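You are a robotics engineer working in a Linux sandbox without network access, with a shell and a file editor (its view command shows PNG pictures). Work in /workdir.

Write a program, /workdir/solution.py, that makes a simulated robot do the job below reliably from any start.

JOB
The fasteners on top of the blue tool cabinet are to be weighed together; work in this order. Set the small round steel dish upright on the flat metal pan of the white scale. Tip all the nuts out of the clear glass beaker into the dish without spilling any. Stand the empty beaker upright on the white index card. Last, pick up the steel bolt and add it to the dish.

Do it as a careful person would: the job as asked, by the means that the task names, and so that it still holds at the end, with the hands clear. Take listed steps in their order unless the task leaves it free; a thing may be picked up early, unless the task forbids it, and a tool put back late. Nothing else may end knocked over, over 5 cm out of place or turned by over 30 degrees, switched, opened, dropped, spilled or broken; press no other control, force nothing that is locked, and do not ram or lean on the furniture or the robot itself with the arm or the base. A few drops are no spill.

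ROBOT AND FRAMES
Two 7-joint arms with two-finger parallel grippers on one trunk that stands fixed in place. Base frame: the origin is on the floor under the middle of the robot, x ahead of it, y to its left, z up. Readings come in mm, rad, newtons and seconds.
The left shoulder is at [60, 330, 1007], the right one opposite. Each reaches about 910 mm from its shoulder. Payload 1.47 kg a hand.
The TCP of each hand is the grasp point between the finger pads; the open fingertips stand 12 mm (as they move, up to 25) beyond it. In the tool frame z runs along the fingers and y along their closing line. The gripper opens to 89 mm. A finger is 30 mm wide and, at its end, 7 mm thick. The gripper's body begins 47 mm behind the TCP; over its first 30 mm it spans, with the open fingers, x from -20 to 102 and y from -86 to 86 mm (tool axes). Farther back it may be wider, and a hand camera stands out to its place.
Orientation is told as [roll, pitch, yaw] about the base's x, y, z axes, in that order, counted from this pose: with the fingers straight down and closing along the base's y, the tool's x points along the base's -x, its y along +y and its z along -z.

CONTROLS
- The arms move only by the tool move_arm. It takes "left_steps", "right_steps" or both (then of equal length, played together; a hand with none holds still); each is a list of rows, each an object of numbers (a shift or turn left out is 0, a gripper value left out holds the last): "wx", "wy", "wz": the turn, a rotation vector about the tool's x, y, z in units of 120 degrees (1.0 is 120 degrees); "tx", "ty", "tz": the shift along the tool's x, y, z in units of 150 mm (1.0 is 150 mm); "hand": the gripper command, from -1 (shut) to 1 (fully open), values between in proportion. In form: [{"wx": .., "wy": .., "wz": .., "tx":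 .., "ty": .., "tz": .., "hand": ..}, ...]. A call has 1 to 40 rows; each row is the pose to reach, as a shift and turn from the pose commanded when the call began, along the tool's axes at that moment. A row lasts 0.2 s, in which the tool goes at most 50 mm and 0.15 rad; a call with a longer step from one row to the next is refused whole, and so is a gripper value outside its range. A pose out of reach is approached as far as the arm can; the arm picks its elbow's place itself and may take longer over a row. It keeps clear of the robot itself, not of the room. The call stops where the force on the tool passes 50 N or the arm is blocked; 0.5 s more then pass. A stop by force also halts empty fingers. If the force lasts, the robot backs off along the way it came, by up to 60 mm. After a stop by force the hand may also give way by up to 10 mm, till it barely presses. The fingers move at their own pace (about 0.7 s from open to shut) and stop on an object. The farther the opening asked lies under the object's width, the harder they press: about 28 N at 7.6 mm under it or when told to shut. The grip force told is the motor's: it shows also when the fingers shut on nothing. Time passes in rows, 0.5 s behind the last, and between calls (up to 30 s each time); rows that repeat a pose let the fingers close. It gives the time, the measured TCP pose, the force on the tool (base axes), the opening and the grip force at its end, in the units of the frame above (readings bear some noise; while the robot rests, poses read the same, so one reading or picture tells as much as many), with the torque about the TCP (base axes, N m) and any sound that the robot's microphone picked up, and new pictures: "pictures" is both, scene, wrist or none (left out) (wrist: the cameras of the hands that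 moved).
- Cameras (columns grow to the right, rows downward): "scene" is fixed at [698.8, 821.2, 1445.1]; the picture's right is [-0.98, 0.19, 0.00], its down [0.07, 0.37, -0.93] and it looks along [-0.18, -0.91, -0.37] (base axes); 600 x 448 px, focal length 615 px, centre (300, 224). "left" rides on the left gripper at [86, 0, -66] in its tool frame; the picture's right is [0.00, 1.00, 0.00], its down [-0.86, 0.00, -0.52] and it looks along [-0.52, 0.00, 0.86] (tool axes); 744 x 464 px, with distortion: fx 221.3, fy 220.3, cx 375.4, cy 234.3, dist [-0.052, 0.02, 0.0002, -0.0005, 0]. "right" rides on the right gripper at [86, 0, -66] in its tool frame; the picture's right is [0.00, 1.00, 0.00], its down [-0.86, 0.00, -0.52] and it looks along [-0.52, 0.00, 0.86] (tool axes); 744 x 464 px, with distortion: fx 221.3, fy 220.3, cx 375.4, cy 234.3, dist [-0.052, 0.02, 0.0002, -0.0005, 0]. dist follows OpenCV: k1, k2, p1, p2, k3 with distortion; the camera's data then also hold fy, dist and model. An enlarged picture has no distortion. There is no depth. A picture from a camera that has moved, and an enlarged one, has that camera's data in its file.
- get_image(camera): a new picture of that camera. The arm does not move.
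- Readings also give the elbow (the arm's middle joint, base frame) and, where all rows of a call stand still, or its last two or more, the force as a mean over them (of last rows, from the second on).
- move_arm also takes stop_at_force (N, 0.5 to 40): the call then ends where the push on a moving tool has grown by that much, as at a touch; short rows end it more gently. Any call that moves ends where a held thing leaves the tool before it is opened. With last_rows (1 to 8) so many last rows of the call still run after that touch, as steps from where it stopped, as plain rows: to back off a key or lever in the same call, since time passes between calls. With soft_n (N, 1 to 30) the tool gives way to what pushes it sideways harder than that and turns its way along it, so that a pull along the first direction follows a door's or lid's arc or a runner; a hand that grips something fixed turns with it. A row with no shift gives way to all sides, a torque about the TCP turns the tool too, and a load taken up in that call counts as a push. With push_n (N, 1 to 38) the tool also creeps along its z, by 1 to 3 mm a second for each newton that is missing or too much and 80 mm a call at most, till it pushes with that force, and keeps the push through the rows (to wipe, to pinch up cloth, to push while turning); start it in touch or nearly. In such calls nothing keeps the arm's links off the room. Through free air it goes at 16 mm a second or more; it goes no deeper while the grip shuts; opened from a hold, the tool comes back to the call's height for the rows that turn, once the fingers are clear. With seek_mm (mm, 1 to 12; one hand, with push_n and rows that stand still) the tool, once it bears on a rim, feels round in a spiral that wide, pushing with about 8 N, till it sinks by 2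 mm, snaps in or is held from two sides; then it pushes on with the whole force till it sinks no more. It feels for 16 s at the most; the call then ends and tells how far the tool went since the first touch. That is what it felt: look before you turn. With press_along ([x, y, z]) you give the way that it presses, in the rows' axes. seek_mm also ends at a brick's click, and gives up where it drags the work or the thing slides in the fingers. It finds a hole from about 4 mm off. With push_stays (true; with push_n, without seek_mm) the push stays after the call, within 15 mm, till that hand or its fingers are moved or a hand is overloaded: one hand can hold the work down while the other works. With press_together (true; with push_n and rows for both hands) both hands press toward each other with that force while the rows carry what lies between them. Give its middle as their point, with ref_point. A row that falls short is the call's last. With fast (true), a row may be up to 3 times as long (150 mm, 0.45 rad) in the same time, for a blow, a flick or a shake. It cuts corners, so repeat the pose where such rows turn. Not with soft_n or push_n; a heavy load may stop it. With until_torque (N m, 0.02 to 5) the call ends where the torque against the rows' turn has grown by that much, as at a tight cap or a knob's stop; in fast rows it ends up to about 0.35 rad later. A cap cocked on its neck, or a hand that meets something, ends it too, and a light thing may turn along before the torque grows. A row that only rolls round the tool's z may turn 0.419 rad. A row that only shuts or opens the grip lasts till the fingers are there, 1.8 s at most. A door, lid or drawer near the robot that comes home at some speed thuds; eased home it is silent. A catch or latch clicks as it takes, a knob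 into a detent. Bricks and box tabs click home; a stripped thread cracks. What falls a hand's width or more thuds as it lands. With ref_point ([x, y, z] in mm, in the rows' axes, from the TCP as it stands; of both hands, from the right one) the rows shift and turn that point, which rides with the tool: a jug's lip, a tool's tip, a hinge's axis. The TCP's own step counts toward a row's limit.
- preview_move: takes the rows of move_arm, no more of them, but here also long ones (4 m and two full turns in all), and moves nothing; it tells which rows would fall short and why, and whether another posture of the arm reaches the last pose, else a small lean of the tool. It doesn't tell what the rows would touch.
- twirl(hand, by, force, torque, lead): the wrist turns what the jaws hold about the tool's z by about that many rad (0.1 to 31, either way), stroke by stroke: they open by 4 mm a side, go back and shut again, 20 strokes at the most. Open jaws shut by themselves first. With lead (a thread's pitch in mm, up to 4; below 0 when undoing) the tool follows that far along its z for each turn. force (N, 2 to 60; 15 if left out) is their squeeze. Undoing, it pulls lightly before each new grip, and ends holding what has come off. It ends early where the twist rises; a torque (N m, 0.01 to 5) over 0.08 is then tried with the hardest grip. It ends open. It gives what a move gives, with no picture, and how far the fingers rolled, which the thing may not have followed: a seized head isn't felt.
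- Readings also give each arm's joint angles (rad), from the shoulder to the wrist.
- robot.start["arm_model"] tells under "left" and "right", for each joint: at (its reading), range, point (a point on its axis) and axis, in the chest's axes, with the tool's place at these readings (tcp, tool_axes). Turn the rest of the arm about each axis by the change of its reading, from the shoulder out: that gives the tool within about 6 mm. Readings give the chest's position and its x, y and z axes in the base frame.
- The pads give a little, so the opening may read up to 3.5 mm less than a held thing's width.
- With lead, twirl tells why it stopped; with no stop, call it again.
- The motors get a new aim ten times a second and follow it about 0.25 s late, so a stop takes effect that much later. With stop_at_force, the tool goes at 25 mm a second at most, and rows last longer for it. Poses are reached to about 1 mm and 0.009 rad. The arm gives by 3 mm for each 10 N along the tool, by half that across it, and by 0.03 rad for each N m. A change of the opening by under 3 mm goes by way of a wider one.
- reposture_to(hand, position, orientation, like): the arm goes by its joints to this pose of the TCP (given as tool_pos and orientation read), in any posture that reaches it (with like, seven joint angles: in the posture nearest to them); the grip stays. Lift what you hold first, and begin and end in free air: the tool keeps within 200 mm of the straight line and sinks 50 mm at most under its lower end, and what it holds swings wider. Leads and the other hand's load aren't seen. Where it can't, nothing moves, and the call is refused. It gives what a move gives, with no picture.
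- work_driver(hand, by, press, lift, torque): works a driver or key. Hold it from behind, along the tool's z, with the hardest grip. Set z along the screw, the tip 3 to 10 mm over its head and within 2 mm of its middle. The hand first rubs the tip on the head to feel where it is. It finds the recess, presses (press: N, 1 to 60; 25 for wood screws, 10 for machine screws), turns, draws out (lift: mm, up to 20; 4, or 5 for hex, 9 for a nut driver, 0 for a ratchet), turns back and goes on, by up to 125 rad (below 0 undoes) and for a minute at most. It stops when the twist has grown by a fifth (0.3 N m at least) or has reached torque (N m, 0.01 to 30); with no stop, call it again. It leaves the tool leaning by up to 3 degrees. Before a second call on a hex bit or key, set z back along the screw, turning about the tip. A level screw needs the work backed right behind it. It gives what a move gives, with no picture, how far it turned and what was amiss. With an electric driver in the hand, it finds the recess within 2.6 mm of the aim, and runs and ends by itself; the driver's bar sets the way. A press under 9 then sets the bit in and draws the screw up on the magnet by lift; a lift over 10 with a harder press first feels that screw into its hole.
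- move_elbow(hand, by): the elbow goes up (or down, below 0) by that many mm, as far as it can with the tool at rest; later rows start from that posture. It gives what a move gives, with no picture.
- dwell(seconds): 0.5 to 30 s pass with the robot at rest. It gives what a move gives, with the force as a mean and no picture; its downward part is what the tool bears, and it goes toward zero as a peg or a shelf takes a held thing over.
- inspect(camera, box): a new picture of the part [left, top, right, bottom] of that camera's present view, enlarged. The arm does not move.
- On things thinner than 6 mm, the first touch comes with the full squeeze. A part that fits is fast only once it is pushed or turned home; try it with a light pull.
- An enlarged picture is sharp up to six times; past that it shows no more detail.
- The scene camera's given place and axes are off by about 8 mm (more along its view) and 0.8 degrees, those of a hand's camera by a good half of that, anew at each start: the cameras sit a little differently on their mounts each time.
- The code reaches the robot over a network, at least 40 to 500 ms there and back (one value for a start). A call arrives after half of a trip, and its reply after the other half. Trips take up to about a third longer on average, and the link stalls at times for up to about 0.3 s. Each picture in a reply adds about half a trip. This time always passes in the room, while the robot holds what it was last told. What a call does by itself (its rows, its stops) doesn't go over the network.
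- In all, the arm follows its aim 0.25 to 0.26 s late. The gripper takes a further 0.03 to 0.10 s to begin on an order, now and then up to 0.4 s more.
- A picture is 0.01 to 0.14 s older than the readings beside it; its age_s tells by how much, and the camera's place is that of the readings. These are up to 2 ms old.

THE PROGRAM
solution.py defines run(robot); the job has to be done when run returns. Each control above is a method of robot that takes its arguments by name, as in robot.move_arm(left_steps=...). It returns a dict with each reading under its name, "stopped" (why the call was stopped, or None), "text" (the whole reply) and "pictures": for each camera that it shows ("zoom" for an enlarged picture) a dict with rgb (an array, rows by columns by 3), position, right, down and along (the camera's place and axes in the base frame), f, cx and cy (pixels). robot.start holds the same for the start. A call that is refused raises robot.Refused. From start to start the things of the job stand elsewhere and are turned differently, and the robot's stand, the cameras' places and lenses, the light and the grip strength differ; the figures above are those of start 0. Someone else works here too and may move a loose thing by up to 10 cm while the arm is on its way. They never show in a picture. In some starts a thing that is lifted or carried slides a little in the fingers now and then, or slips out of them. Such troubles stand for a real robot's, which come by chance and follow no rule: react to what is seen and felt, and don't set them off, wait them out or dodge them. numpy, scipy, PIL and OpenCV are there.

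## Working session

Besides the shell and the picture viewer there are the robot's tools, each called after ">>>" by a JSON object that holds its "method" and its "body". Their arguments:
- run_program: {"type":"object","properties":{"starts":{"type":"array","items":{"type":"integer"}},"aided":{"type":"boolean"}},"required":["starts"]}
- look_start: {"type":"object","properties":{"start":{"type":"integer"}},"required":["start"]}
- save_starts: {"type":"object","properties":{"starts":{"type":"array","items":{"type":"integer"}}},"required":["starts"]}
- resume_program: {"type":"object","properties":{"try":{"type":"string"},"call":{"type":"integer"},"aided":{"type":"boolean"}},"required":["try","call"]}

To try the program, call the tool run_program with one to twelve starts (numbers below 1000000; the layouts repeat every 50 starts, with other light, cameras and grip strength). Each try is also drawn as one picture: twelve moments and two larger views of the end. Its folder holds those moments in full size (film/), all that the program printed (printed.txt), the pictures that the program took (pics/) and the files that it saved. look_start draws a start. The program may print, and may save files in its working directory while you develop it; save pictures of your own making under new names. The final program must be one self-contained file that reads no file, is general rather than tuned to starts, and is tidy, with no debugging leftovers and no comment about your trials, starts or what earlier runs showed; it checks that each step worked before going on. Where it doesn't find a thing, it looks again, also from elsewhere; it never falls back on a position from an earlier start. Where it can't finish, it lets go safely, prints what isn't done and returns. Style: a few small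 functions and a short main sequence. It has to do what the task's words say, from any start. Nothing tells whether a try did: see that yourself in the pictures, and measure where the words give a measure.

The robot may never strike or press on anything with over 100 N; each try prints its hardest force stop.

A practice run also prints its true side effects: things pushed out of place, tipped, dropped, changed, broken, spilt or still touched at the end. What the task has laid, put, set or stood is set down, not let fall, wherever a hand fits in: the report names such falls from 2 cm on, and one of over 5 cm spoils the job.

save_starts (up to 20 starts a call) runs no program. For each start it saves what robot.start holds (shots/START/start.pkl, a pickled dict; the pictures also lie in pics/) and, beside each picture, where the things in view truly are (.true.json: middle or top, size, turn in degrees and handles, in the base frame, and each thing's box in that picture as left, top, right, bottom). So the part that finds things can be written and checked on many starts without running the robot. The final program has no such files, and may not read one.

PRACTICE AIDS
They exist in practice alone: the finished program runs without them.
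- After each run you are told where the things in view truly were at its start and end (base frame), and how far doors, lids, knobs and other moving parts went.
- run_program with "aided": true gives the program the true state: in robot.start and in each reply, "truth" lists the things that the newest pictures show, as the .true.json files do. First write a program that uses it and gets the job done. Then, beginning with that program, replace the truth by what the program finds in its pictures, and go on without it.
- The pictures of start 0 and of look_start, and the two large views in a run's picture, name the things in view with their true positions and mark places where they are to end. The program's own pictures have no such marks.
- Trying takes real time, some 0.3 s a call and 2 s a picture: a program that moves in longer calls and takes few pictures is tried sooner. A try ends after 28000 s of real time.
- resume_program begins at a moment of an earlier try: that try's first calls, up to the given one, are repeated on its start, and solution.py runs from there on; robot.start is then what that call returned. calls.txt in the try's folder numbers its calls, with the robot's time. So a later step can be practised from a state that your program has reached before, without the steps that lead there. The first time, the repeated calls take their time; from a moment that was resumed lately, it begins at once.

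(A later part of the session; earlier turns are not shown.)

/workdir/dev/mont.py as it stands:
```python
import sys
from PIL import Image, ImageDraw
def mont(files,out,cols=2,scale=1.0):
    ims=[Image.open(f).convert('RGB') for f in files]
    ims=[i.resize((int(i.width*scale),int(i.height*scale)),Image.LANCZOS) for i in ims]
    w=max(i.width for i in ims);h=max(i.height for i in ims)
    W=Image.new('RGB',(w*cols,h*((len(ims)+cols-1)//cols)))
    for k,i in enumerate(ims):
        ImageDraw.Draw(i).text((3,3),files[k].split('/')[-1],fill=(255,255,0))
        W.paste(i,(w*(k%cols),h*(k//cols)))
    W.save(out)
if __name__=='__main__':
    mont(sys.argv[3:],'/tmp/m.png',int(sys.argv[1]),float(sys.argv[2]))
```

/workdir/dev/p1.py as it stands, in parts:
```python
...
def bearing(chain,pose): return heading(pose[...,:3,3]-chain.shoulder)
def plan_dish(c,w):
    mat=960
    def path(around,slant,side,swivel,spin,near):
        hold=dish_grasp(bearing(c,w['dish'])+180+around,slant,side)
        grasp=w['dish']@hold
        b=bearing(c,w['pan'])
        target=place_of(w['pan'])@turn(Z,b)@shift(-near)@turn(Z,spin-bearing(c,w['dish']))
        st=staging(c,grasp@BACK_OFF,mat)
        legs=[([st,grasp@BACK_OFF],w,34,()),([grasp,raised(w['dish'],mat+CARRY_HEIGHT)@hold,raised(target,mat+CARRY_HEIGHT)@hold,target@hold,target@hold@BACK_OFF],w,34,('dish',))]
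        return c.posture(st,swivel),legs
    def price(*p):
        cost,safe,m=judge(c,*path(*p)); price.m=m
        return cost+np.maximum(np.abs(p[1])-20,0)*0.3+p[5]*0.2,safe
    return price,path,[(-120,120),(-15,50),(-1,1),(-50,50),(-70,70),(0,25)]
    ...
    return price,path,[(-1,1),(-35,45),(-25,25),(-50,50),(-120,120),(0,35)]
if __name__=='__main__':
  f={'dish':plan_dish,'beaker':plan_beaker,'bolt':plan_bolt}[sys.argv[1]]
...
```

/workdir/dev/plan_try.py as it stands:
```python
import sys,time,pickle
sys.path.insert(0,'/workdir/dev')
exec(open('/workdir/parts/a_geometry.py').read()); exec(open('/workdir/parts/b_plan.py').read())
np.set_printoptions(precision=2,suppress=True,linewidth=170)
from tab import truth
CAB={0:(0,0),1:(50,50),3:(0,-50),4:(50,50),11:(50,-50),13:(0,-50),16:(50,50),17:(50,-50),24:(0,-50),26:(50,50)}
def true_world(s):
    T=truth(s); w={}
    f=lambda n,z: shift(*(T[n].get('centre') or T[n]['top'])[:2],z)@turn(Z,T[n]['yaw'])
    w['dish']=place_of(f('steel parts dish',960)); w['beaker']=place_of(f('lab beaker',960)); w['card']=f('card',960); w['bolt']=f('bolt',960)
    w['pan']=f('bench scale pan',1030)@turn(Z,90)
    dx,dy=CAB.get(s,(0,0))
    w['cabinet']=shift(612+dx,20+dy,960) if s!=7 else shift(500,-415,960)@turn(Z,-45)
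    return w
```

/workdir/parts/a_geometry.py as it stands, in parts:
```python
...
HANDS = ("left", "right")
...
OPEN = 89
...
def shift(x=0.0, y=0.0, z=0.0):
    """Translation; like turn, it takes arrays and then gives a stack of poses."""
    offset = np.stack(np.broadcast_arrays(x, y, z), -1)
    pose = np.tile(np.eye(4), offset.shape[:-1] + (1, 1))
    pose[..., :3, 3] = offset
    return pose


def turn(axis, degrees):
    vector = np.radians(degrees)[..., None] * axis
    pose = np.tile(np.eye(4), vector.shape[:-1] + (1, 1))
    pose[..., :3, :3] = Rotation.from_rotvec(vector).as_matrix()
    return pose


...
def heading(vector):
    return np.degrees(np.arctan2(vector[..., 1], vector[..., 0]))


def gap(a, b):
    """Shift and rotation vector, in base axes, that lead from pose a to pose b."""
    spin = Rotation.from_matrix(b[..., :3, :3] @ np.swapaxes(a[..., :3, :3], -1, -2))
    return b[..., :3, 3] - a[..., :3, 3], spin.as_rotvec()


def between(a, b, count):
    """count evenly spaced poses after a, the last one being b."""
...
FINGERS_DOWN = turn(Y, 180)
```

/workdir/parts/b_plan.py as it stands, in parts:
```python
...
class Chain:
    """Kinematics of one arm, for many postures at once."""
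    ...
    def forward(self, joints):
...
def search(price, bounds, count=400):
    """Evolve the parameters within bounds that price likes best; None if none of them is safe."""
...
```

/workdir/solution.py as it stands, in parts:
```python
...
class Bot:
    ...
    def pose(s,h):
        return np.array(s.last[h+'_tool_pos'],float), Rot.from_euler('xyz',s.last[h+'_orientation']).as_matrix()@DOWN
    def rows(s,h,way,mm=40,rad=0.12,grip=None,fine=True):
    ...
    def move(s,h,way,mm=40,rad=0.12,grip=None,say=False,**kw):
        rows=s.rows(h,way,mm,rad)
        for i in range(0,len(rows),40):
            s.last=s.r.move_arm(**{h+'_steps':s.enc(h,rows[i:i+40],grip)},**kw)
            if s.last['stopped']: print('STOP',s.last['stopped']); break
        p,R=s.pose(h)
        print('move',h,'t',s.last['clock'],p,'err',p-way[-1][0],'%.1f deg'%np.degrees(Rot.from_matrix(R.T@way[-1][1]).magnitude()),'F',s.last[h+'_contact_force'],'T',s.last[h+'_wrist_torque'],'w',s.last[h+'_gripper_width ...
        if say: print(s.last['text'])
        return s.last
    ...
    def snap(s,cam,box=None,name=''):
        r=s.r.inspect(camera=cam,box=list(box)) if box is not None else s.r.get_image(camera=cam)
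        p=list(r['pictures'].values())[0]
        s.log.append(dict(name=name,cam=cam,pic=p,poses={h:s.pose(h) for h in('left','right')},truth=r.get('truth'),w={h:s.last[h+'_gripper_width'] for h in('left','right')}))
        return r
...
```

```bash
cd /workdir; cat > dev/arm0.py <<'E'
import pickle
np.set_printoptions(precision=1,suppress=True,linewidth=200)
LOG=[]
class Arm:
    def __init__(s,robot,hand,state):
        s.robot,s.hand,s.state=robot,hand,state; s.chain=Chain(robot.start,hand)
    def read(s,k): return s.state[f'{s.hand}_{k}']
    @property
    def pose(s):
        p=shift(*s.read('tool_pos')); p[:3,:3]=Rotation.from_euler('xyz',s.read('orientation')).as_matrix()@FINGERS_DOWN[:3,:3]; return p
    @property
    def joints(s): return np.array([s.read('joint angles')])
    def note(s,r,tag,goal=None):
        s.state.update(r)
        e=''
        if goal is not None:
            m,w=gap(goal,s.pose); e=f'err {m} {np.degrees(np.linalg.norm(w)):.1f}deg'
        extra=[l for l in r['text'].split('\n') if not l.startswith(('left_','right_','chest','clock','left joints','right joints'))]
        print(f"{r['clock']:.1f} {s.hand} {tag} at {s.pose[:3,3]} {e} F {s.read('contact_force')} M {r.get(s.hand+'_mean force')} T {s.read('wrist_torque')} w {s.read('gripper_width')} g {s.read('grip_force')} q {np.round(s.joints[0],2).tolist()} {r['stopped']} {extra}")
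        return r
    def move(s,*goals,mm=35,rad=0.1,width=None,tag='move',**kw):
        poses=[s.pose]
        for g in goals:
            m,w=gap(poses[-1],g); poses+=between(poses[-1],g,int(max(np.linalg.norm(m)/mm,np.linalg.norm(w)/rad))+1)
        for i in range(1,len(poses),40):
            rel=np.linalg.inv(s.pose if i==1 else poses[i-1])@np.array(poses[i:i+40])
            v=np.hstack([rel[:,:3,3]/150,Rotation.from_matrix(rel[:,:3,:3]).as_rotvec(degrees=True)/120])
            rows=[dict(zip(('tx','ty','tz','wx','wy','wz'),map(float,x))) for x in v]
            if width is not None:
                for r in rows: r['hand']=2*width/OPEN-1
            r=s.note(s.robot.move_arm(**{s.hand+'_steps':rows},**kw),tag,poses[min(i+39,len(poses)-1)])
            if r['stopped']: break
        return r
    def grip(s,w): return s.note(s.robot.move_arm(**{s.hand+'_steps':[{'hand':2*w/OPEN-1}]}),f'grip {w}')
    def dwell(s,t=1): return s.note(s.robot.dwell(seconds=t),'dwell')
    def reposture(s,q):
        t=s.chain.forward(np.atleast_2d(q))[0][0]
        o=Rotation.from_matrix(t[:3,:3]@FINGERS_DOWN[:3,:3].T).as_euler('xyz')
        print('like',np.round(q,2).tolist())
        return s.note(s.robot.reposture_to(hand=s.hand,position=t[:3,3].tolist(),orientation=o.tolist(),like=np.ravel(q).tolist()),'reposture',t)
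    def snap(s,name,box=None,cam=None):
        cam=cam or s.hand
        r=s.robot.inspect(camera=cam,box=list(map(int,box))) if box is not None else s.robot.get_image(camera=cam)
        p=list(r['pictures'].values())[0]
        LOG.append(dict(name=name,cam=cam,pic=p,tool=s.pose,truth=r.get('truth'),w=s.read('gripper_width')))
        cv2.imwrite(f'v{len(LOG):02d}_{name}.png',p['rgb'][...,::-1])
        pickle.dump(LOG,open('log.pkl','wb'))
        if r.get('truth'):
            s.state['truth']=r['truth']
            print('  snap',len(LOG),name,[(t['name'],t['centre'],t.get('tilt')) for t in r['truth'] if t['name'] in('steel parts dish','lab beaker','bolt','nut')])
        return r
def update_world(w,truth):
    for t in truth:
        n={'steel parts dish':'dish','lab beaker':'beaker','card':'card','bolt':'bolt','bench scale pan':'pan'}.get(t['name'])
        if not n: continue
        c=t.get('centre') or t['top']
        z={'card':960,'pan':1030}.get(n) or t['foot_top_z'][0]
        w[n]=shift(c[0],c[1],z)@turn(Z,{'dish':0,'beaker':0,'pan':t['yaw']+90}.get(n,t['yaw']))
def bearing(chain,pose): return heading(pose[...,:3,3]-chain.shoulder)
PARK=np.array([[-0.9,-0.7,0,1.0,0,1.7,0]])
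E
python3 - <<'E'
s=open('/workdir/dev/p1.py').read()
a=s.index('def plan_dish'); b=s.index("if __name__")
open('/workdir/dev/p1f.py','w').write(s[a:b])
E
cat > dev/e2.py <<'E'
def choose(arms,f,w):
    best=None
    for a in arms.values():
        price,path,bounds=f(a.chain,w); r=search(price,bounds)
        if r and (best is None or r[0]<best[0]): best=(r[0],a,path(*r[1][:,None]),r[1])
    print('plan',best[1].hand,best[0],best[3])
    q,legs=best[2]
    return best[1],q,[np.reshape(g,(4,4)) for l in legs for g in l[0]]
def run(robot):
    st=dict(robot.start); arms={h:Arm(robot,h,st) for h in HANDS}
    w={'cabinet':shift(662,70,960)}; update_world(w,st['truth'])
    for a in arms.values(): a.reposture(PARK)
    a,q,K=choose({'r':arms['right']},plan_dish,w)
    a.reposture(q); a.snap('stage')
    a.move(K[1],width=34); a.move(K[1]); a.snap('hover'); a.dwell()
    a.move(K[2],mm=8,stop_at_force=4); a.move(K[2]); a.snap('at'); 
    a.grip(0); a.snap('gripped')
    a.move(shift(z=25)@K[2],mm=8); a.dwell(); a.snap('lifted'); a.snap('s_lifted',(330,150,570,370),'scene')
    a.move(K[3],K[4],mm=20); a.snap('over')
    a.move(shift(z=12)@K[5],mm=15); a.snap('s_over',(300,120,500,280),'scene')
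    a.move(shift(z=-10)@K[5],mm=3,stop_at_force=3); a.dwell()
    a.grip(30); a.move(K[6],mm=15); a.snap('left')
    update_world(w,st['truth'])
    a.move(K[0]); a.reposture(PARK)
    a,q,K=choose({'l':arms['left']},plan_beaker,w)
    a.reposture(q); a.snap('stage')
    a.move(K[1],width=89); a.move(K[1]); a.snap('hover'); a.dwell()
    a.move(K[2],mm=8,stop_at_force=3); a.snap('at')
    a.grip(0); a.snap('gripped')
    a.move(shift(z=25)@K[2],mm=8); a.dwell(); a.snap('lifted')
    a.move(K[3],K[4],mm=20); a.snap('over')
    a.move(K[5],K[6],mm=20); a.snap('t80'); a.snap('s_t80',(300,80,500,280),'scene')
    for i,n in ((7,95),(8,110),(9,130)):
        for j,g in enumerate(between(K[i-1],K[i],2)):
            a.move(g,rad=0.04); a.snap(f't{n}_{j}')
        a.snap(f's_t{n}',(300,80,500,280),'scene')
    a.move(*K[10:15]); a.snap('upright')
    a.move(K[15]); a.snap('overcard')
    a.move(shift(z=12)@K[16],mm=15); a.move(shift(z=-10)@K[16],mm=3,stop_at_force=3); a.dwell()
    a.grip(89); a.move(K[17],mm=15); a.snap('oncard')
    update_world(w,st['truth'])
    a.move(shift(z=120)@K[17]); a.reposture(PARK)
    a,q,K=choose({'l':arms['left']},plan_bolt,w)
    a.reposture(q); a.move(K[1],width=26); a.move(K[1]); a.snap('hover')
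    a.move(shift(z=8)@K[2],mm=15); a.move(shift(z=-6)@K[2],mm=2,stop_at_force=3); a.move(shift(z=2)@a.pose); a.snap('at')
    a.grip(0); a.move(shift(z=25)@K[2],mm=8); a.snap('lifted')
    a.move(K[3],K[4]); a.snap('over'); a.move(shift(z=15)@K[5],mm=15); a.move(shift(z=-12)@K[5],mm=3,stop_at_force=3)
    a.grip(26); a.move(K[4]); a.snap('done')
    a.reposture(PARK)
E
cat parts/a_geometry.py parts/b_plan.py parts/c_paths.py dev/arm0.py dev/p1f.py dev/e2.py > solution.py
```

```text
(no output)
```

>>> {"method": "run_program", "body": {"starts": [1], "aided": true}}

```text
start 1: the program ran to its end; ended at 170 s after 92 calls; force stops 0; side effects: none; picture: runs/004_start1/film.png
truly, at the start (base frame, mm): steel parts dish middle [760.0, -27.0, 981.0], turned 134.0 degrees; bench scale pan top [681.0, 240.0, 1030.0], turned -90.0 degrees; lab beaker middle [601.0, -62.0, 1007.0], turned 90.0 degrees; card top [499.0, -148.0, 962.0], turned 87.0 degrees; bolt middle [519.0, 75.0, 969.0], turned -128.0 degrees; nut dish top [760.0, -27.0, 974.0], turned 134.0 degrees; index card middle [499.0, -148.0, 961.0], turned -89.0 degrees
truly, at the end (base frame, mm): steel parts dish middle [680.0, 231.0, 1051.0], turned 126.0 degrees; bench scale pan top [681.0, 240.0, 1030.0], turned -90.0 degrees; lab beaker middle [502.0, -149.0, 1010.0], turned 93.0 degrees; nut middle [663.0, 202.0, 1052.0], turned -57.0 degrees; nut middle [702.0, 270.0, 1052.0], turned 161.0 degrees; nut middle [666.0, 219.0, 1052.0], turned 16.0 degrees; nut middle [669.0, 267.0, 1048.0], turned 104.0 degrees; card top [499.0, -148.0, 962.0], turned 86.0 degrees; bolt middle [671.0, 244.0, 1051.0], turned -148.0 degrees; nut dish top [680.0, 231.0, 1044.0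], turned 126.0 degrees
truly, parts that move: top tool cabinet drawer slides from 0 (shut) to 375 (open) mm: 0 at the start, 0 to 0 on the way, 0 at the end; tester power switch turns from -30 (shut) to 30 (open) degrees: -30 at the start, -30 to -30 on the way, -30 at the end; second tool cabinet drawer slides from 0 (shut) to 375 (open) mm: 0 at the start, 0 to 0 on the way, 0 at the end; third tool cabinet drawer slides from 0 (shut) to 375 (open) mm: 0 at the start, 0 to 0 on the way, 0 at the end; scale power key slides from 0 (shut) to 2 (open) mm: -0 at the start, -0 to -0 on the way, -0 at the end; scale tare key slides from 0 (shut) to 2 (open) mm: -0 at the start, -0 to -0 on the way, -0 at the end
 [-1.2 -0.1  0.7] 0.3deg F [0.0, 0.5, -0.7] M None T [0.01, -0.03, 0.0] w 10.3 g 27.9 q [0.1, 0.12, 0.5, 1.79, -0.22, 1.2, -1.56] None []
  snap 32 lifted [('steel parts dish', [680.0, 231.0, 1051.0], 0), ('lab beaker', [502.0, -149.0, 1010.0], 0), ('nut', [663.0, 202.0, 1052.0], 90), ('nut', [702.0, 270.0, 1052.0], 90), ('nut', [663.0, 225.0, 1052.0], 90), ('nut', [669.0, 267.0, 1048.0], 0), ('bolt', [518.0, 75.0, 996.0], 11)]
159.2 left move at [ 680.9  243.8 1120.1] err [3.3 2.8 1.5] 0.2deg F [-0.2, 0.4, -0.6] M None T [-0.02, 0.01, -0.01] w 10.3 g 27.1 q [-0.11, 0.39, 0.39, 1.18, -0.25, 1.37, -2.27] None []
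  snap 33 over [('steel parts dish', [680.0, 231.0, 1051.0], 0), ('lab beaker', [502.0, -149.0, 1010.0], 0), ('nut', [663.0, 202.0, 1052.0], 90), ('nut', [702.0, 270.0, 1052.0], 90), ('nut', [663.0, 225.0, 1052.0], 90), ('nut', [669.0, 267.0, 1048.0], 0), ('bolt', [683.0, 243.0, 1101.0], 8)]
161.3 left move at [ 674.9  239.  1087.7] err [-2.7 -2.   5.1] 0.2deg F [-0.2, 0.8, 7.3] M None T [-0.05, 0.16, -0.03] w 10.3 g 27.9 q [-0.13, 0.35, 0.39, 1.34, -0.24, 1.26, -2.26] None []
162.9 left move at [ 675.2  238.6 1084.4] err [-2.4 -2.4 28.8] 0.2deg F [-0.6, -0.2, -0.7] M None T [-0.01, 0.0, -0.02] w 10.3 g 28.0 q [-0.13, 0.34, 0.39, 1.36, -0.24, 1.24, -2.26] stopped in row 3 (left hand): the force on the tool changed by as much as was asked; the commanded pose now lies on the row's line, as far along as the tool got ["stopped in row 3 (left hand): the force on the tool changed by as much as was asked; the commanded pose now lies on the row's line, as far along as the tool got"]
164.2 left grip 26 at [ 674.5  237.5 1084.6]  F [0.2, 0.1, -0.4] M [-0.4, -0.07, -0.22] T [0.02, 0.01, 0.0] w 25.7 g 0.1 q [-0.13, 0.35, 0.39, 1.35, -0.24, 1.26, -2.26] None []
165.4 left move at [ 678.2  241.6 1119.3] err [0.6 0.6 0.7] 0.2deg F [0.0, 0.2, 0.9] M None T [-0.01, 0.0, -0.02] w 25.7 g 0.0 q [-0.11, 0.38, 0.39, 1.21, -0.24, 1.36, -2.27] None []
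  snap 34 done [('steel parts dish', [680.0, 231.0, 1051.0], 0), ('lab beaker', [502.0, -149.0, 1010.0], 0), ('nut', [663.0, 202.0, 1052.0], 90), ('nut', [702.0, 270.0, 1052.0], 90), ('nut', [666.0, 219.0, 1052.0], 90), ('nut', [669.0, 267.0, 1048.0], 0), ('bolt', [671.0, 244.0, 1051.0], 60)]
like [[-0.9, -0.7, 0.0, 1.0, 0.0, 1.7, 0.0]]
169.7 left reposture at [ 144.1  435.9 1581.5] err [ 0.3  0.6 -0. ] 0.3deg F [-0.1, -0.2, 0.5] M None T [-0.04, -0.03, 0.0] w 25.7 g 0.0 q [-0.88, -0.71, 0.0, 1.01, -0.02, 1.69, 0.01] None []
```

```bash
cd /workdir; cut -c1-330 runs/004_start1/printed.txt | sed 's/steel parts //; s/lab //'
```

```text
like [[-0.9, -0.7, 0.0, 1.0, 0.0, 1.7, 0.0]]
3.7 left reposture at [ 143.4  435.5 1581.2] err [-0.4  0.2 -0.3] 0.1deg F [-0.6, 0.4, 0.0] M None T [0.02, -0.01, 0.02] w 88.8 g 0.1 q [-0.86, -0.7, 0.01, 1.0, -0.04, 1.7, 0.02] None []
like [[-0.9, -0.7, 0.0, 1.0, 0.0, 1.7, 0.0]]
7.5 right reposture at [ 143.9 -435.6 1582. ] err [ 0.2 -0.   0.4] 0.3deg F [-0.6, 0.7, 0.1] M None T [0.0, -0.06, -0.02] w 88.6 g 0.0 q [-0.87, -0.69, 0.0, 0.99, -0.02, 1.71, 0.01] None []
plan right 49.22352809713891 [ 77.   49.2  -0.9 -14.9 -22.9   9.7]
like [[0.17, -0.41, 0.11, 2.25, 0.31, 0.43, 0.01]]
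11.8 right reposture at [ 555.8 -172.4 1179.5] err [ 0.2 -0.1 -0.5] 0.1deg F [0.0, 0.0, -0.6] M None T [-0.01, 0.0, -0.02] w 88.6 g 0.0 q [0.18, -0.41, 0.11, 2.25, 0.3, 0.43, 0.01] None []
  snap 1 stage [('dish', [760.0, -27.0, 981.0], 0), ('beaker', [601.0, -62.0, 1007.0], 0), ('nut', [601.0, -45.0, 968.0], 0), ('nut', [620.0, -60.0, 968.0], 0), ('bolt', [519.0, 75.0, 969.0], 0)]
14.7 right move at [ 706.2 -125.3 1050.9] err [-2.2 -1.7 -0.9] 0.2deg F [0.9, 0.4, 0.5] M None T [-0.02, 0.0, 0.02] w 33.6 g 0.1 q [0.22, 0.22, 0.13, 1.96, 0.37, 0.09, -0.09] None []
15.8 right move at [ 708.3 -122.5 1051.7] err [-0.1  1.1 -0.1] 0.5deg F [1.0, -0.5, -0.8] M None T [0.01, -0.04, 0.02] w 33.6 g 0.1 q [0.25, 0.22, 0.09, 1.94, 0.33, 0.1, -0.04] None []
  snap 2 hover [('dish', [760.0, -27.0, 981.0], 0), ('beaker', [601.0, -62.0, 1007.0], 0), ('bolt', [519.0, 75.0, 969.0], 0)]
18.2 right dwell at [ 708.4 -122.6 1052. ]  F [0.3, -0.6, -0.3] M [-0.19, 0.09, 0.03] T [0.0, 0.0, -0.01] w 33.6 g 0.0 q [0.25, 0.22, 0.09, 1.94, 0.33, 0.1, -0.04] None []
22.7 right move at [776.2 -95.9 995.7] err [3.5 0.4 0.7] 0.3deg F [-0.9, 0.4, 0.3] M None T [0.07, 0.01, 0.0] w 33.6 g 0.2 q [0.26, 0.53, 0.09, 1.67, 0.31, 0.07, -0.04] None []
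23.8 right move at [772.7 -96.4 995.7] err [-0.  -0.1  0.7] 0.4deg F [0.4, -0.4, 1.1] M None T [0.05, -0.05, -0.02] w 33.8 g 0.4 q [0.26, 0.52, 0.1, 1.69, 0.31, 0.04, -0.05] None []
  snap 3 at [('dish', [760.0, -27.0, 981.0], 0), ('beaker', [601.0, -62.0, 1007.0], 0), ('bolt', [519.0, 75.0, 969.0], 0)]
25.9 right grip 0 at [772.1 -94.9 998.9]  F [-3.4, -0.3, 3.9] M [-2.22, 0.34, 4.66] T [0.29, -0.16, 0.13] w 7.9 g 27.7 q [0.23, 0.52, 0.13, 1.7, 0.32, 0.03, -0.07] None []
  snap 4 gripped [('dish', [765.0, -25.0, 981.0], 0), ('beaker', [601.0, -62.0, 1007.0], 0), ('bolt', [519.0, 75.0, 969.0], 0)]
28.8 right move at [ 772.5  -97.4 1016.5] err [-0.2 -1.1 -3.5] 1.1deg F [-0.2, -0.6, -3.2] M None T [-0.21, -0.03, 0.03] w 7.4 g 27.8 q [0.3, 0.49, 0.04, 1.66, 0.28, 0.13, -0.0] None []
30.6 right dwell at [ 772.5  -97.4 1016.4]  F [1.1, -0.6, -2.5] M [-0.16, -0.11, -3.03] T [-0.19, 0.01, 0.02] w 7.4 g 28.4 q [0.3, 0.49, 0.04, 1.66, 0.28, 0.13, -0.0] None []
  snap 5 lifted [('dish', [766.0, -29.0, 994.0], 4), ('beaker', [601.0, -62.0, 1007.0], 0), ('bolt', [519.0, 75.0, 969.0], 0)]
  snap 6 s_lifted [('dish', [766.0, -29.0, 994.0], 4), ('beaker', [601.0, -62.0, 1007.0], 0), ('bolt', [519.0, 75.0, 969.0], 0)]
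37.4 right move at [ 682.6  162.8 1105.3] err [ 0.7 -0.6 -1.7] 0.4deg F [0.6, -0.5, -2.9] M None T [-0.17, -0.02, 0.03] w 7.4 g 27.9 q [0.98, 0.64, -0.4, 1.2, -0.2, 0.51, 0.9] None []
  snap 7 over [('dish', [681.0, 232.0, 1083.0], 4), ('beaker', [601.0, -62.0, 1007.0], 0), ('bolt', [519.0, 75.0, 969.0], 0)]
39.3 right move at [ 682.8  162.2 1078.7] err [ 0.9 -1.2  1.7] 0.4deg F [0.1, 0.0, -3.0] M None T [-0.22, 0.01, 0.03] w 7.4 g 28.1 q [0.98, 0.65, -0.4, 1.26, -0.2, 0.45, 0.91] None []
  snap 8 s_over [('dish', [681.0, 231.0, 1055.0], 4), ('beaker', [601.0, -62.0, 1007.0], 0), ('bolt', [519.0, 75.0, 969.0], 0)]
41.6 right move at [ 681.8  162.8 1074.8] err [-0.1 -0.6 19.8] 0.4deg F [0.8, 1.2, -1.5] M None T [-0.08, -0.04, -0.04] w 7.4 g 28.1 q [0.99, 0.65, -0.41, 1.28, -0.2, 0.43, 0.92] stopped in row 4 (right hand): the force on the tool changed by as much as was asked; the commanded pose now lies on the row's line, as far along as th
43.5 right dwell at [ 681.8  162.9 1075.1]  F [0.5, 0.5, -1.7] M [-0.07, 0.26, -2.22] T [-0.1, 0.01, -0.02] w 7.4 g 28.1 q [0.99, 0.65, -0.41, 1.28, -0.21, 0.43, 0.92] None []
44.8 right grip 30 at [ 681.5  163.  1075.3]  F [-0.5, -1.2, -0.5] M [0.15, 0.13, -0.38] T [0.0, -0.03, -0.01] w 29.5 g 0.1 q [0.99, 0.65, -0.41, 1.28, -0.21, 0.43, 0.92] None []
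46.9 right move at [ 614.7  143.4 1120.7] err [-1.3  2.9 -1.1] 0.4deg F [0.4, 1.4, -0.3] M None T [0.0, -0.01, 0.02] w 29.5 g 0.0 q [1.17, 0.39, -0.5, 1.53, -0.35, 0.47, 1.03] None []
  snap 9 left [('dish', [680.0, 231.0, 1051.0], 0), ('beaker', [601.0, -62.0, 1007.0], 0), ('bolt', [519.0, 75.0, 969.0], 0)]
50.6 right move at [ 558.6 -174.9 1182.7] err [ 3.  -2.6  2.7] 0.3deg F [-0.7, 0.4, -1.2] M None T [-0.01, -0.01, -0.02] w 29.5 g 0.1 q [1.09, -0.54, -0.69, 2.22, -0.59, 0.5, 0.65] None []
like [[-0.9, -0.7, 0.0, 1.0, 0.0, 1.7, 0.0]]
54.1 right reposture at [ 144.3 -435.7 1581.9] err [ 0.6 -0.1  0.3] 0.1deg F [-0.3, -0.7, -0.4] M None T [0.01, -0.01, -0.01] w 29.5 g 0.2 q [-0.88, -0.7, 0.01, 1.0, -0.03, 1.7, 0.01] None []
plan left 66.20376699707658 [32.3 20.  18.3  1.  65.1 25.  38.9 47.8]
like [[0.52, -0.37, 0.36, 2.23, -1.25, 0.71, 1.64]]
62.2 left reposture at [ 454.7   -8.4 1180.8] err [-0.2  0.1  0.8] 0.0deg F [-0.5, 1.0, -0.6] M None T [-0.02, 0.04, 0.02] w 88.8 g 0.1 q [0.49, -0.38, 0.38, 2.22, -1.24, 0.7, 1.63] None []
  snap 10 stage [('dish', [680.0, 231.0, 1051.0], 0), ('beaker', [601.0, -62.0, 1007.0], 0), ('bolt', [519.0, 75.0, 969.0], 0)]
64.8 left move at [ 512.8  -56.1 1054.3] err [2.2 0.2 0.5] 0.0deg F [0.1, 0.5, 0.1] M None T [0.02, -0.03, 0.02] w 88.8 g 0.1 q [0.43, 0.03, 0.49, 2.14, -1.66, 0.8, 2.06] None []
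66.7 left move at [ 510.5  -56.2 1052.3] err [-0.1  0.1 -1.5] 0.0deg F [-0.1, 0.0, 0.3] M None T [0.0, -0.03, 0.01] w 88.8 g 0.0 q [0.43, 0.03, 0.49, 2.14, -1.67, 0.8, 2.07] None []
  snap 11 hover [('dish', [680.0, 231.0, 1051.0], 0), ('beaker', [601.0, -62.0, 1007.0], 0), ('bolt', [519.0, 75.0, 969.0], 0)]
69.2 left dwell at [ 510.6  -56.1 1052.5]  F [-0.8, 0.1, -1.4] M [0.19, -0.16, 0.0] T [-0.04, -0.01, 0.0] w 88.8 g 0.0 q [0.43, 0.02, 0.49, 2.14, -1.66, 0.8, 2.07] None []
73.6 left move at [ 592.5  -62.2 1023.8] err [-2.5 -0.6  0.8] 0.0deg F [-0.9, -0.2, 0.3] M None T [-0.01, 0.02, -0.01] w 88.8 g 0.1 q [0.39, 0.26, 0.43, 1.94, -1.83, 0.77, 2.09] None []
  snap 12 at [('dish', [680.0, 231.0, 1051.0], 0), ('beaker', [601.0, -62.0, 1007.0], 0), ('nut', [601.0, -45.0, 968.0], 0), ('nut', [601.0, -75.0, 968.0], 0), ('nut', [582.0, -60.0, 968.0], 0), ('nut', [620.0, -60.0, 968.0], 0), ('bolt', [519.0, 75.0, 969.0], 0)]
76.2 left grip 0 at [ 592.3  -62.3 1023.8]  F [-0.2, -0.1, 0.1] M [0.03, -0.23, 0.22] T [0.02, 0.02, 0.01] w 73.0 g 27.5 q [0.39, 0.26, 0.43, 1.94, -1.83, 0.77, 2.1] None []
  snap 13 gripped [('dish', [680.0, 231.0, 1051.0], 0), ('beaker', [601.0, -63.0, 1007.0], 0), ('nut', [601.0, -46.0, 968.0], 0), ('nut', [601.0, -76.0, 968.0], 0), ('nut', [582.0, -61.0, 968.0], 0), ('nut', [620.0, -61.0, 968.0], 0), ('bolt', [519.0, 75.0, 969.0], 0)]
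78.5 left move at [ 596.4  -61.1 1046.6] err [ 1.4  0.5 -1.4] 0.0deg F [-0.1, -0.2, -1.6] M None T [0.02, -0.02, -0.04] w 73.0 g 28.6 q [0.38, 0.24, 0.43, 1.92, -1.78, 0.74, 2.03] None []
80.4 left dwell at [ 596.3  -61.3 1046.3]  F [0.0, -0.1, -1.8] M [0.02, -0.11, -1.57] T [0.03, 0.02, -0.02] w 73.0 g 27.4 q [0.38, 0.24, 0.43, 1.92, -1.78, 0.74, 2.03] None []
  snap 14 lifted [('dish', [680.0, 231.0, 1051.0], 0), ('beaker', [605.0, -62.0, 1030.0], 0), ('nut', [605.0, -45.0, 991.0], 0), ('nut', [605.0, -75.0, 991.0], 0), ('nut', [586.0, -60.0, 991.0], 0), ('nut', [624.0, -60.0, 991.0], 0), ('bolt', [519.0, 75.0, 969.0], 0)]
86.6 left move at [ 625.3  264.9 1149.1] err [-1.5 -0.4  1.1] 0.1deg F [-1.0, -0.2, -0.9] M None T [-0.02, 0.03, 0.03] w 73.0 g 28.2 q [0.12, -0.16, 0.2, 2.11, -1.42, 0.78, 1.77] None []
  snap 15 over [('dish', [680.0, 231.0, 1051.0], 0), ('beaker', [633.0, 269.0, 1133.0], 0), ('nut', [623.0, 283.0, 1093.0], 0), ('nut', [640.0, 258.0, 1093.0], 0), ('nut', [616.0, 260.0, 1093.0], 0), ('nut', [648.0, 281.0, 1093.0], 0), ('bolt', [519.0, 75.0, 969.0], 0)]
91.5 left move at [ 656.1  288.5 1134.1] err [ 1.7 -0.5  0.7] 0.4deg F [0.5, -0.2, -1.9] M None T [-0.03, 0.01, -0.02] w 73.0 g 27.6 q [0.13, -0.07, 0.09, 2.02, -1.28, 0.69, 0.07] None []
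  snap 16 t80 [('dish', [680.0, 231.0, 1051.0], 0), ('beaker', [661.0, 305.0, 1127.0], 80), ('nut', [654.0, 343.0, 1115.0], 81), ('nut', [651.0, 339.0, 1099.0], 80), ('nut', [637.0, 337.0, 1108.0], 81), ('nut', [667.0, 344.0, 1104.0], 80), ('bolt', [519.0, 75.0, 969.0], 0)]
  snap 17 s_t80 [('dish', [680.0, 231.0, 1051.0], 0), ('beaker', [661.0, 305.0, 1127.0], 80), ('nut', [654.0, 343.0, 1115.0], 80), ('nut', [651.0, 339.0, 1099.0], 80), ('nut', [637.0, 337.0, 1108.0], 81), ('nut', [667.0, 344.0, 1104.0], 80), ('bolt', [519.0, 75.0, 969.0], 0)]
94.6 left move at [ 659.   285.3 1128.5] err [-0.2  0.  -0.3] 0.3deg F [0.2, -0.5, -1.5] M None T [-0.03, -0.01, -0.01] w 73.0 g 27.6 q [0.14, -0.05, 0.09, 2.0, -1.22, 0.7, -0.17] None []
  snap 18 t95_0 [('dish', [680.0, 231.0, 1051.0], 0), ('beaker', [664.0, 303.0, 1123.0], 88), ('nut', [660.0, 341.0, 1117.0], 89), ('nut', [655.0, 340.0, 1101.0], 89), ('nut', [642.0, 339.0, 1111.0], 89), ('nut', [671.0, 343.0, 1105.0], 89), ('bolt', [519.0, 75.0, 969.0], 0)]
97.2 left move at [ 664.5  282.  1123.6] err [ 0.4  0.4 -0.7] 0.3deg F [0.2, -0.8, -1.9] M None T [0.0, -0.02, -0.03] w 73.0 g 27.8 q [0.14, -0.02, 0.09, 1.96, -1.12, 0.7, -0.44] None []
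  snap 19 t95_1 [('dish', [680.0, 231.0, 1051.0], 0), ('beaker', [671.0, 300.0, 1120.0], 95), ('nut', [671.0, 339.0, 1117.0], 96), ('nut', [666.0, 340.0, 1102.0], 96), ('nut', [652.0, 338.0, 1112.0], 96), ('nut', [681.0, 341.0, 1105.0], 96), ('bolt', [519.0, 75.0, 969.0], 0)]
  snap 20 s_t95 [('dish', [680.0, 231.0, 1051.0], 0), ('beaker', [671.0, 300.0, 1120.0], 95), ('nut', [671.0, 339.0, 1117.0], 96), ('nut', [666.0, 340.0, 1102.0], 96), ('nut', [652.0, 338.0, 1112.0], 96), ('nut', [681.0, 341.0, 1105.0], 96), ('bolt', [519.0, 75.0, 969.0], 0)]
100.3 left move at [ 667.7  275.8 1124.2] err [-0.9  0.   0.2] 0.6deg F [-0.1, -0.7, -1.9] M None T [-0.04, 0.05, 0.01] w 73.0 g 27.8 q [0.15, -0.0, 0.1, 1.94, -1.12, 0.72, -0.62] None []
  snap 21 t110_0 [('dish', [680.0, 231.0, 1051.0], 0), ('beaker', [675.0, 293.0, 1121.0], 103), ('nut', [663.0, 202.0, 1052.0], 90), ('nut', [714.0, 268.0, 1051.0], 161), ('nut', [663.0, 225.0, 1052.0], 90), ('nut', [675.0, 246.0, 1055.0], 124), ('bolt', [519.0, 75.0, 969.0], 0)]
103.0 left move at [ 674.1  269.9 1123.5] err [ 1.1 -0.1 -0.3] 0.5deg F [-0.3, -0.3, -1.2] M None T [-0.02, 0.02, -0.01] w 73.0 g 27.6 q [0.15, 0.02, 0.1, 1.9, -1.09, 0.74, -0.86] None []
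  snap 22 t110_1 [('dish', [680.0, 231.0, 1051.0], 0), ('beaker', [683.0, 286.0, 1122.0], 110), ('nut', [663.0, 202.0, 1052.0], 90), ('nut', [702.0, 270.0, 1052.0], 90), ('nut', [663.0, 225.0, 1052.0], 90), ('nut', [669.0, 267.0, 1048.0], 0), ('bolt', [519.0, 75.0, 969.0], 0)]
  snap 23 s_t110 [('dish', [680.0, 231.0, 1051.0], 0), ('beaker', [683.0, 286.0, 1122.0], 110), ('nut', [663.0, 202.0, 1052.0], 90), ('nut', [702.0, 270.0, 1052.0], 90), ('nut', [663.0, 225.0, 1052.0], 90), ('nut', [669.0, 267.0, 1048.0], 0), ('bolt', [519.0, 75.0, 969.0], 0)]
106.3 left move at [ 674.3  260.1 1121.2] err [ 0.5 -0.6 -0. ] 0.3deg F [-0.3, -0.7, -0.3] M None T [-0.01, 0.02, -0.01] w 73.0 g 27.2 q [0.17, 0.03, 0.12, 1.92, -1.22, 0.75, -0.95] None []
  snap 24 t130_0 [('dish', [680.0, 231.0, 1051.0], 0), ('beaker', [686.0, 276.0, 1123.0], 121), ('nut', [663.0, 202.0, 1052.0], 90), ('nut', [702.0, 270.0, 1052.0], 90), ('nut', [663.0, 225.0, 1052.0], 90), ('nut', [669.0, 267.0, 1048.0], 0), ('bolt', [519.0, 75.0, 969.0], 0)]
109.3 left move at [ 674.   252.1 1118.6] err [-0.6  0.7 -0. ] 0.1deg F [0.3, 0.7, -0.4] M None T [0.02, -0.01, 0.01] w 73.0 g 27.8 q [0.18, 0.03, 0.13, 1.94, -1.34, 0.77, -1.08] None []
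  snap 25 t130_1 [('dish', [680.0, 231.0, 1051.0], 0), ('beaker', [687.0, 266.0, 1123.0], 130), ('nut', [663.0, 202.0, 1052.0], 90), ('nut', [702.0, 270.0, 1052.0], 90), ('nut', [663.0, 225.0, 1052.0], 90), ('nut', [669.0, 267.0, 1048.0], 0), ('bolt', [519.0, 75.0, 969.0], 0)]
  snap 26 s_t130 [('dish', [680.0, 231.0, 1051.0], 0), ('beaker', [687.0, 266.0, 1123.0], 130), ('nut', [663.0, 202.0, 1052.0], 90), ('nut', [702.0, 270.0, 1052.0], 90), ('nut', [663.0, 225.0, 1052.0], 90), ('nut', [669.0, 267.0, 1048.0], 0), ('bolt', [519.0, 75.0, 969.0], 0)]
117.8 left move at [ 627.2  265.7 1148.2] err [0.4 0.4 0.2] 0.2deg F [0.0, 0.5, -1.4] M None T [0.02, 0.02, 0.02] w 73.0 g 27.5 q [0.1, -0.16, 0.22, 2.11, -1.43, 0.78, 1.78] None []
  snap 27 upright [('dish', [680.0, 231.0, 1051.0], 0), ('beaker', [635.0, 270.0, 1132.0], 0), ('nut', [663.0, 202.0, 1052.0], 90), ('nut', [702.0, 270.0, 1052.0], 90), ('nut', [663.0, 225.0, 1052.0], 90), ('nut', [669.0, 267.0, 1048.0], 0), ('bolt', [519.0, 75.0, 969.0], 0)]
122.0 left move at [ 492.1 -146.3 1149.8] err [-0.9  1.7  1.8] 0.3deg F [-0.6, 0.0, -0.4] M None T [-0.04, -0.02, 0.01] w 73.0 g 28.3 q [0.53, 0.21, 0.65, 1.72, -1.46, 1.14, 1.77] None []
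  snap 28 overcard [('dish', [680.0, 231.0, 1051.0], 0), ('beaker', [501.0, -146.0, 1134.0], 0), ('nut', [663.0, 202.0, 1052.0], 90), ('nut', [702.0, 270.0, 1052.0], 90), ('nut', [663.0, 225.0, 1052.0], 90), ('nut', [669.0, 267.0, 1048.0], 0), ('bolt', [519.0, 75.0, 969.0], 0)]
125.1 left move at [ 491.8 -149.8 1034.9] err [-1.2 -1.8 -0.1] 0.2deg F [0.0, -0.3, -0.9] M None T [0.01, 0.02, -0.03] w 73.0 g 27.3 q [0.58, 0.34, 0.61, 1.85, -1.63, 1.16, 2.04] None []
127.1 left move at [ 493.  -149.  1026.3] err [-0.  -1.  13.3] 0.2deg F [-0.6, -0.7, -0.1] M None T [-0.01, 0.01, 0.0] w 73.0 g 27.8 q [0.58, 0.36, 0.6, 1.86, -1.64, 1.16, 2.06] stopped in row 6 (left hand): the force on the tool changed by as much as was asked; the commanded pose now lies on the row's line, as far along as the 
129.0 left dwell at [ 492.9 -149.  1026.3]  F [0.9, 0.2, 0.4] M [-0.13, 0.37, 0.3] T [-0.07, -0.02, -0.01] w 73.0 g 27.7 q [0.58, 0.36, 0.6, 1.86, -1.64, 1.16, 2.06] None []
130.3 left grip 89 at [ 492.9 -149.  1026.2]  F [0.2, 0.1, 0.8] M [-0.16, -0.06, 0.1] T [0.0, -0.02, 0.01] w 89.0 g 0.2 q [0.59, 0.36, 0.6, 1.86, -1.65, 1.16, 2.07] None []
132.3 left move at [ 407.3 -149.5 1053.5] err [-1.1 -0.9 -0.3] 0.5deg F [0.4, 0.7, -0.5] M None T [0.03, 0.01, -0.02] w 89.0 g 0.0 q [0.65, 0.21, 0.68, 1.96, -1.5, 1.25, 2.05] None []
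  snap 29 oncard [('dish', [680.0, 231.0, 1051.0], 0), ('beaker', [502.0, -149.0, 1010.0], 0), ('nut', [663.0, 202.0, 1052.0], 90), ('nut', [702.0, 270.0, 1052.0], 90), ('nut', [663.0, 225.0, 1052.0], 90), ('nut', [669.0, 267.0, 1048.0], 0), ('bolt', [519.0, 75.0, 969.0], 0)]
134.9 left move at [ 408.4 -146.5 1173.1] err [-0.   2.1 -0.7] 0.3deg F [0.4, 0.3, 1.0] M None T [0.01, 0.06, 0.01] w 89.0 g 0.2 q [0.63, 0.08, 0.68, 1.8, -1.34, 1.25, 1.78] None []
like [[-0.9, -0.7, 0.0, 1.0, 0.0, 1.7, 0.0]]
138.5 left reposture at [ 143.6  435.8 1581.4] err [-0.2  0.5 -0.1] 0.4deg F [-0.8, 0.5, 0.0] M None T [-0.03, -0.01, -0.01] w 89.0 g 0.1 q [-0.87, -0.69, 0.0, 0.98, -0.03, 1.71, 0.01] None []
plan left 6.814379095432184 [  1.   -8.9  -2.2 -23.5 -38.5   5.2]
like [[0.23, 0.2, 0.46, 1.21, -0.25, 1.71, -1.59]]
142.8 left reposture at [ 506.7   66.2 1179.2] err [-0.  -0.3 -0.8] 0.2deg F [0.5, 0.7, -0.3] M None T [0.0, 0.02, -0.01] w 89.0 g 0.1 q [0.17, 0.21, 0.54, 1.22, -0.26, 1.7, -1.58] None []
144.4 left move at [ 509.4   67.3 1075.8] err [ 2.7  0.8 -1.9] 0.2deg F [-0.2, -0.4, -0.7] M None T [-0.01, 0.02, 0.0] w 25.9 g 0.0 q [0.11, 0.11, 0.52, 1.63, -0.21, 1.38, -1.57] None []
145.5 left move at [ 505.8   66.5 1078. ] err [-0.9 -0.   0.3] 0.1deg F [0.2, 0.1, 0.1] M None T [-0.03, 0.02, 0.0] w 25.9 g 0.0 q [0.12, 0.1, 0.52, 1.63, -0.21, 1.38, -1.56] None []
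  snap 30 hover [('dish', [680.0, 231.0, 1051.0], 0), ('beaker', [502.0, -149.0, 1010.0], 0), ('nut', [663.0, 202.0, 1052.0], 90), ('nut', [702.0, 270.0, 1052.0], 90), ('nut', [663.0, 225.0, 1052.0], 90), ('nut', [669.0, 267.0, 1048.0], 0), ('bolt', [519.0, 75.0, 969.0], 0)]
148.2 left move at [517.1  73.8 999.8] err [-0.9 -1.5  3. ] 0.5deg F [-0.6, 0.5, 0.4] M None T [0.04, -0.01, -0.03] w 25.9 g 0.1 q [0.1, 0.14, 0.5, 1.81, -0.24, 1.17, -1.54] None []
150.8 left move at [516.6  76.4 987.8] err [-1.4  1.1  5. ] 0.1deg F [0.2, -0.1, 0.6] M None T [0.02, 0.01, -0.03] w 25.9 g 0.0 q [0.1, 0.14, 0.5, 1.85, -0.24, 1.13, -1.55] stopped in row 9 (left hand): the force on the tool changed by as much as was asked; the commanded pose now lies on the row's line, as far along as the tool 
151.9 left move at [517.6  76.4 988.9] err [ 1.   0.  -0.9] 0.0deg F [-0.4, -0.7, 0.6] M None T [0.0, 0.03, 0.02] w 25.9 g 0.0 q [0.1, 0.14, 0.5, 1.85, -0.24, 1.13, -1.55] None []
  snap 31 at [('dish', [680.0, 231.0, 1051.0], 0), ('beaker', [502.0, -149.0, 1010.0], 0), ('nut', [663.0, 202.0, 1052.0], 90), ('nut', [702.0, 270.0, 1052.0], 90), ('nut', [663.0, 225.0, 1052.0], 90), ('nut', [669.0, 267.0, 1048.0], 0), ('bolt', [519.0, 75.0, 969.0], 0)]
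153.9 left grip 0 at [517.5  76.2 989. ]  F [-0.3, 0.7, 1.3] M [-0.06, 0.19, -0.13] T [0.03, 0.01, 0.0] w 10.3 g 28.0 q [0.1, 0.13, 0.5, 1.85, -0.24, 1.13, -1.54] None []
155.6 left move at [ 516.8   75.2 1014.5] err [-1.2 -0.1  0.7] 0.3deg F [0.0, 0.5, -0.7] M None T [0.01, -0.03, 0.0] w 10.3 g 27.9 q [0.1, 0.12, 0.5, 1.79, -0.22, 1.2, -1.56] None []
  snap 32 lifted [('dish', [680.0, 231.0, 1051.0], 0), ('beaker', [502.0, -149.0, 1010.0], 0), ('nut', [663.0, 202.0, 1052.0], 90), ('nut', [702.0, 270.0, 1052.0], 90), ('nut', [663.0, 225.0, 1052.0], 90), ('nut', [669.0, 267.0, 1048.0], 0), ('bolt', [518.0, 75.0, 996.0], 11)]
159.2 left move at [ 680.9  243.8 1120.1] err [3.3 2.8 1.5] 0.2deg F [-0.2, 0.4, -0.6] M None T [-0.02, 0.01, -0.01] w 10.3 g 27.1 q [-0.11, 0.39, 0.39, 1.18, -0.25, 1.37, -2.27] None []
  snap 33 over [('dish', [680.0, 231.0, 1051.0], 0), ('beaker', [502.0, -149.0, 1010.0], 0), ('nut', [663.0, 202.0, 1052.0], 90), ('nut', [702.0, 270.0, 1052.0], 90), ('nut', [663.0, 225.0, 1052.0], 90), ('nut', [669.0, 267.0, 1048.0], 0), ('bolt', [683.0, 243.0, 1101.0], 8)]
161.3 left move at [ 674.9  239.  1087.7] err [-2.7 -2.   5.1] 0.2deg F [-0.2, 0.8, 7.3] M None T [-0.05, 0.16, -0.03] w 10.3 g 27.9 q [-0.13, 0.35, 0.39, 1.34, -0.24, 1.26, -2.26] None []
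162.9 left move at [ 675.2  238.6 1084.4] err [-2.4 -2.4 28.8] 0.2deg F [-0.6, -0.2, -0.7] M None T [-0.01, 0.0, -0.02] w 10.3 g 28.0 q [-0.13, 0.34, 0.39, 1.36, -0.24, 1.24, -2.26] stopped in row 3 (left hand): the force on the tool changed by as much as was asked; the commanded pose now lies on the row's line, as far along as 
164.2 left grip 26 at [ 674.5  237.5 1084.6]  F [0.2, 0.1, -0.4] M [-0.4, -0.07, -0.22] T [0.02, 0.01, 0.0] w 25.7 g 0.1 q [-0.13, 0.35, 0.39, 1.35, -0.24, 1.26, -2.26] None []
165.4 left move at [ 678.2  241.6 1119.3] err [0.6 0.6 0.7] 0.2deg F [0.0, 0.2, 0.9] M None T [-0.01, 0.0, -0.02] w 25.7 g 0.0 q [-0.11, 0.38, 0.39, 1.21, -0.24, 1.36, -2.27] None []
  snap 34 done [('dish', [680.0, 231.0, 1051.0], 0), ('beaker', [502.0, -149.0, 1010.0], 0), ('nut', [663.0, 202.0, 1052.0], 90), ('nut', [702.0, 270.0, 1052.0], 90), ('nut', [666.0, 219.0, 1052.0], 90), ('nut', [669.0, 267.0, 1048.0], 0), ('bolt', [671.0, 244.0, 1051.0], 60)]
like [[-0.9, -0.7, 0.0, 1.0, 0.0, 1.7, 0.0]]
169.7 left reposture at [ 144.1  435.9 1581.5] err [ 0.3  0.6 -0. ] 0.3deg F [-0.1, -0.2, 0.5] M None T [-0.04, -0.03, 0.0] w 25.7 g 0.0 q [-0.88, -0.71, 0.0, 1.01, -0.02, 1.69, 0.01] None []
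```

View /workdir/runs/004_start1/film.png

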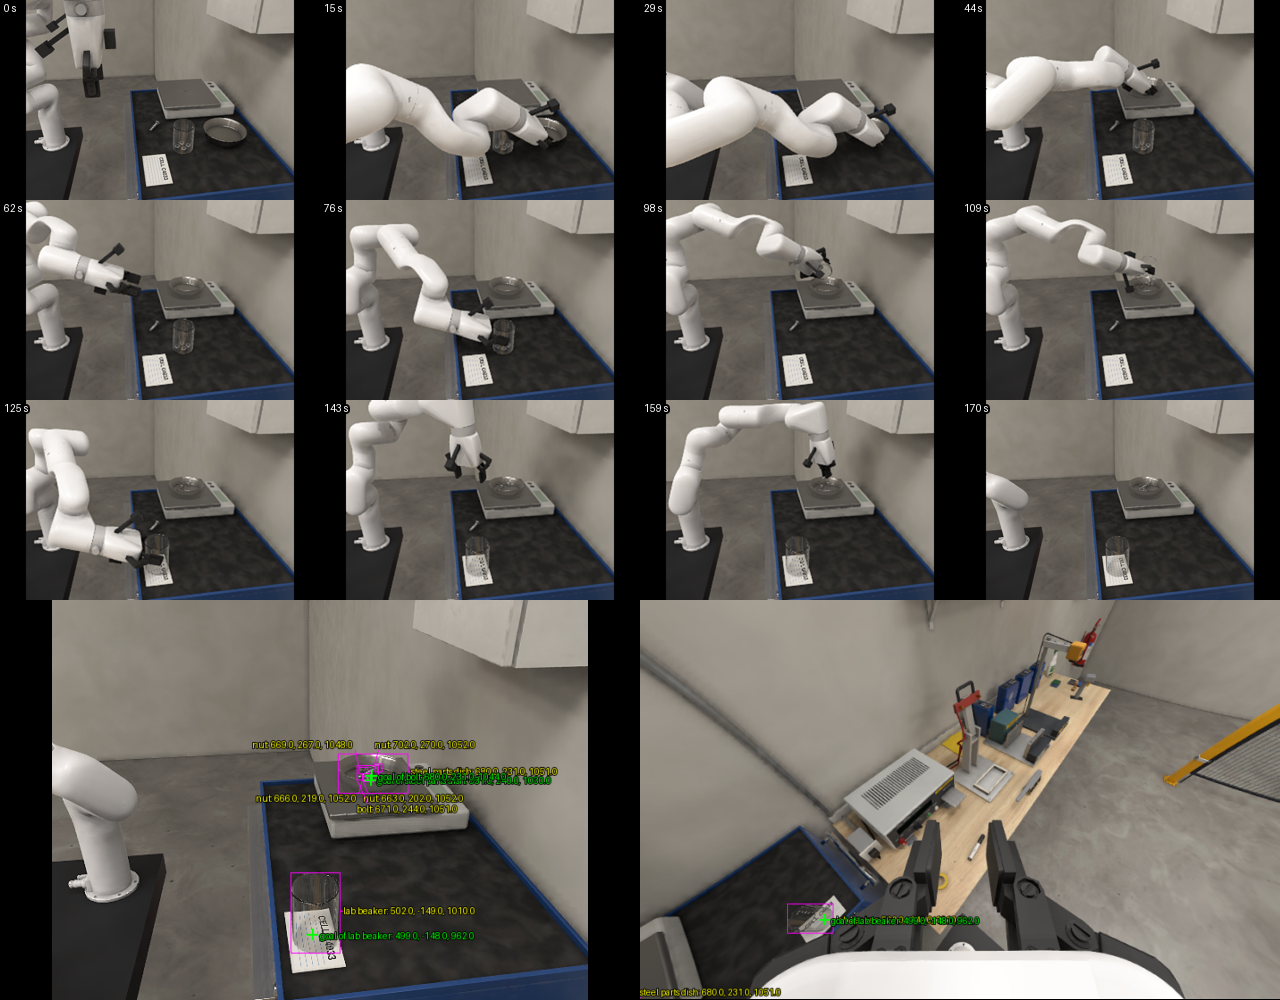

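```bash
cd /workdir/runs/004_start1; python3 ../../dev/mont.py 3 0.85 v01* v02* v03* v05* v07* v09* v10* v11* v12* v14* v15* v16*; cp /tmp/m.png /tmp/m1.png;  python3 ../../dev/mont.py 3 0.85 v19* v21* v25* v27* v28* v29* v30* v31* v33* v34* v20* v26*
```

```text
(no output)
```

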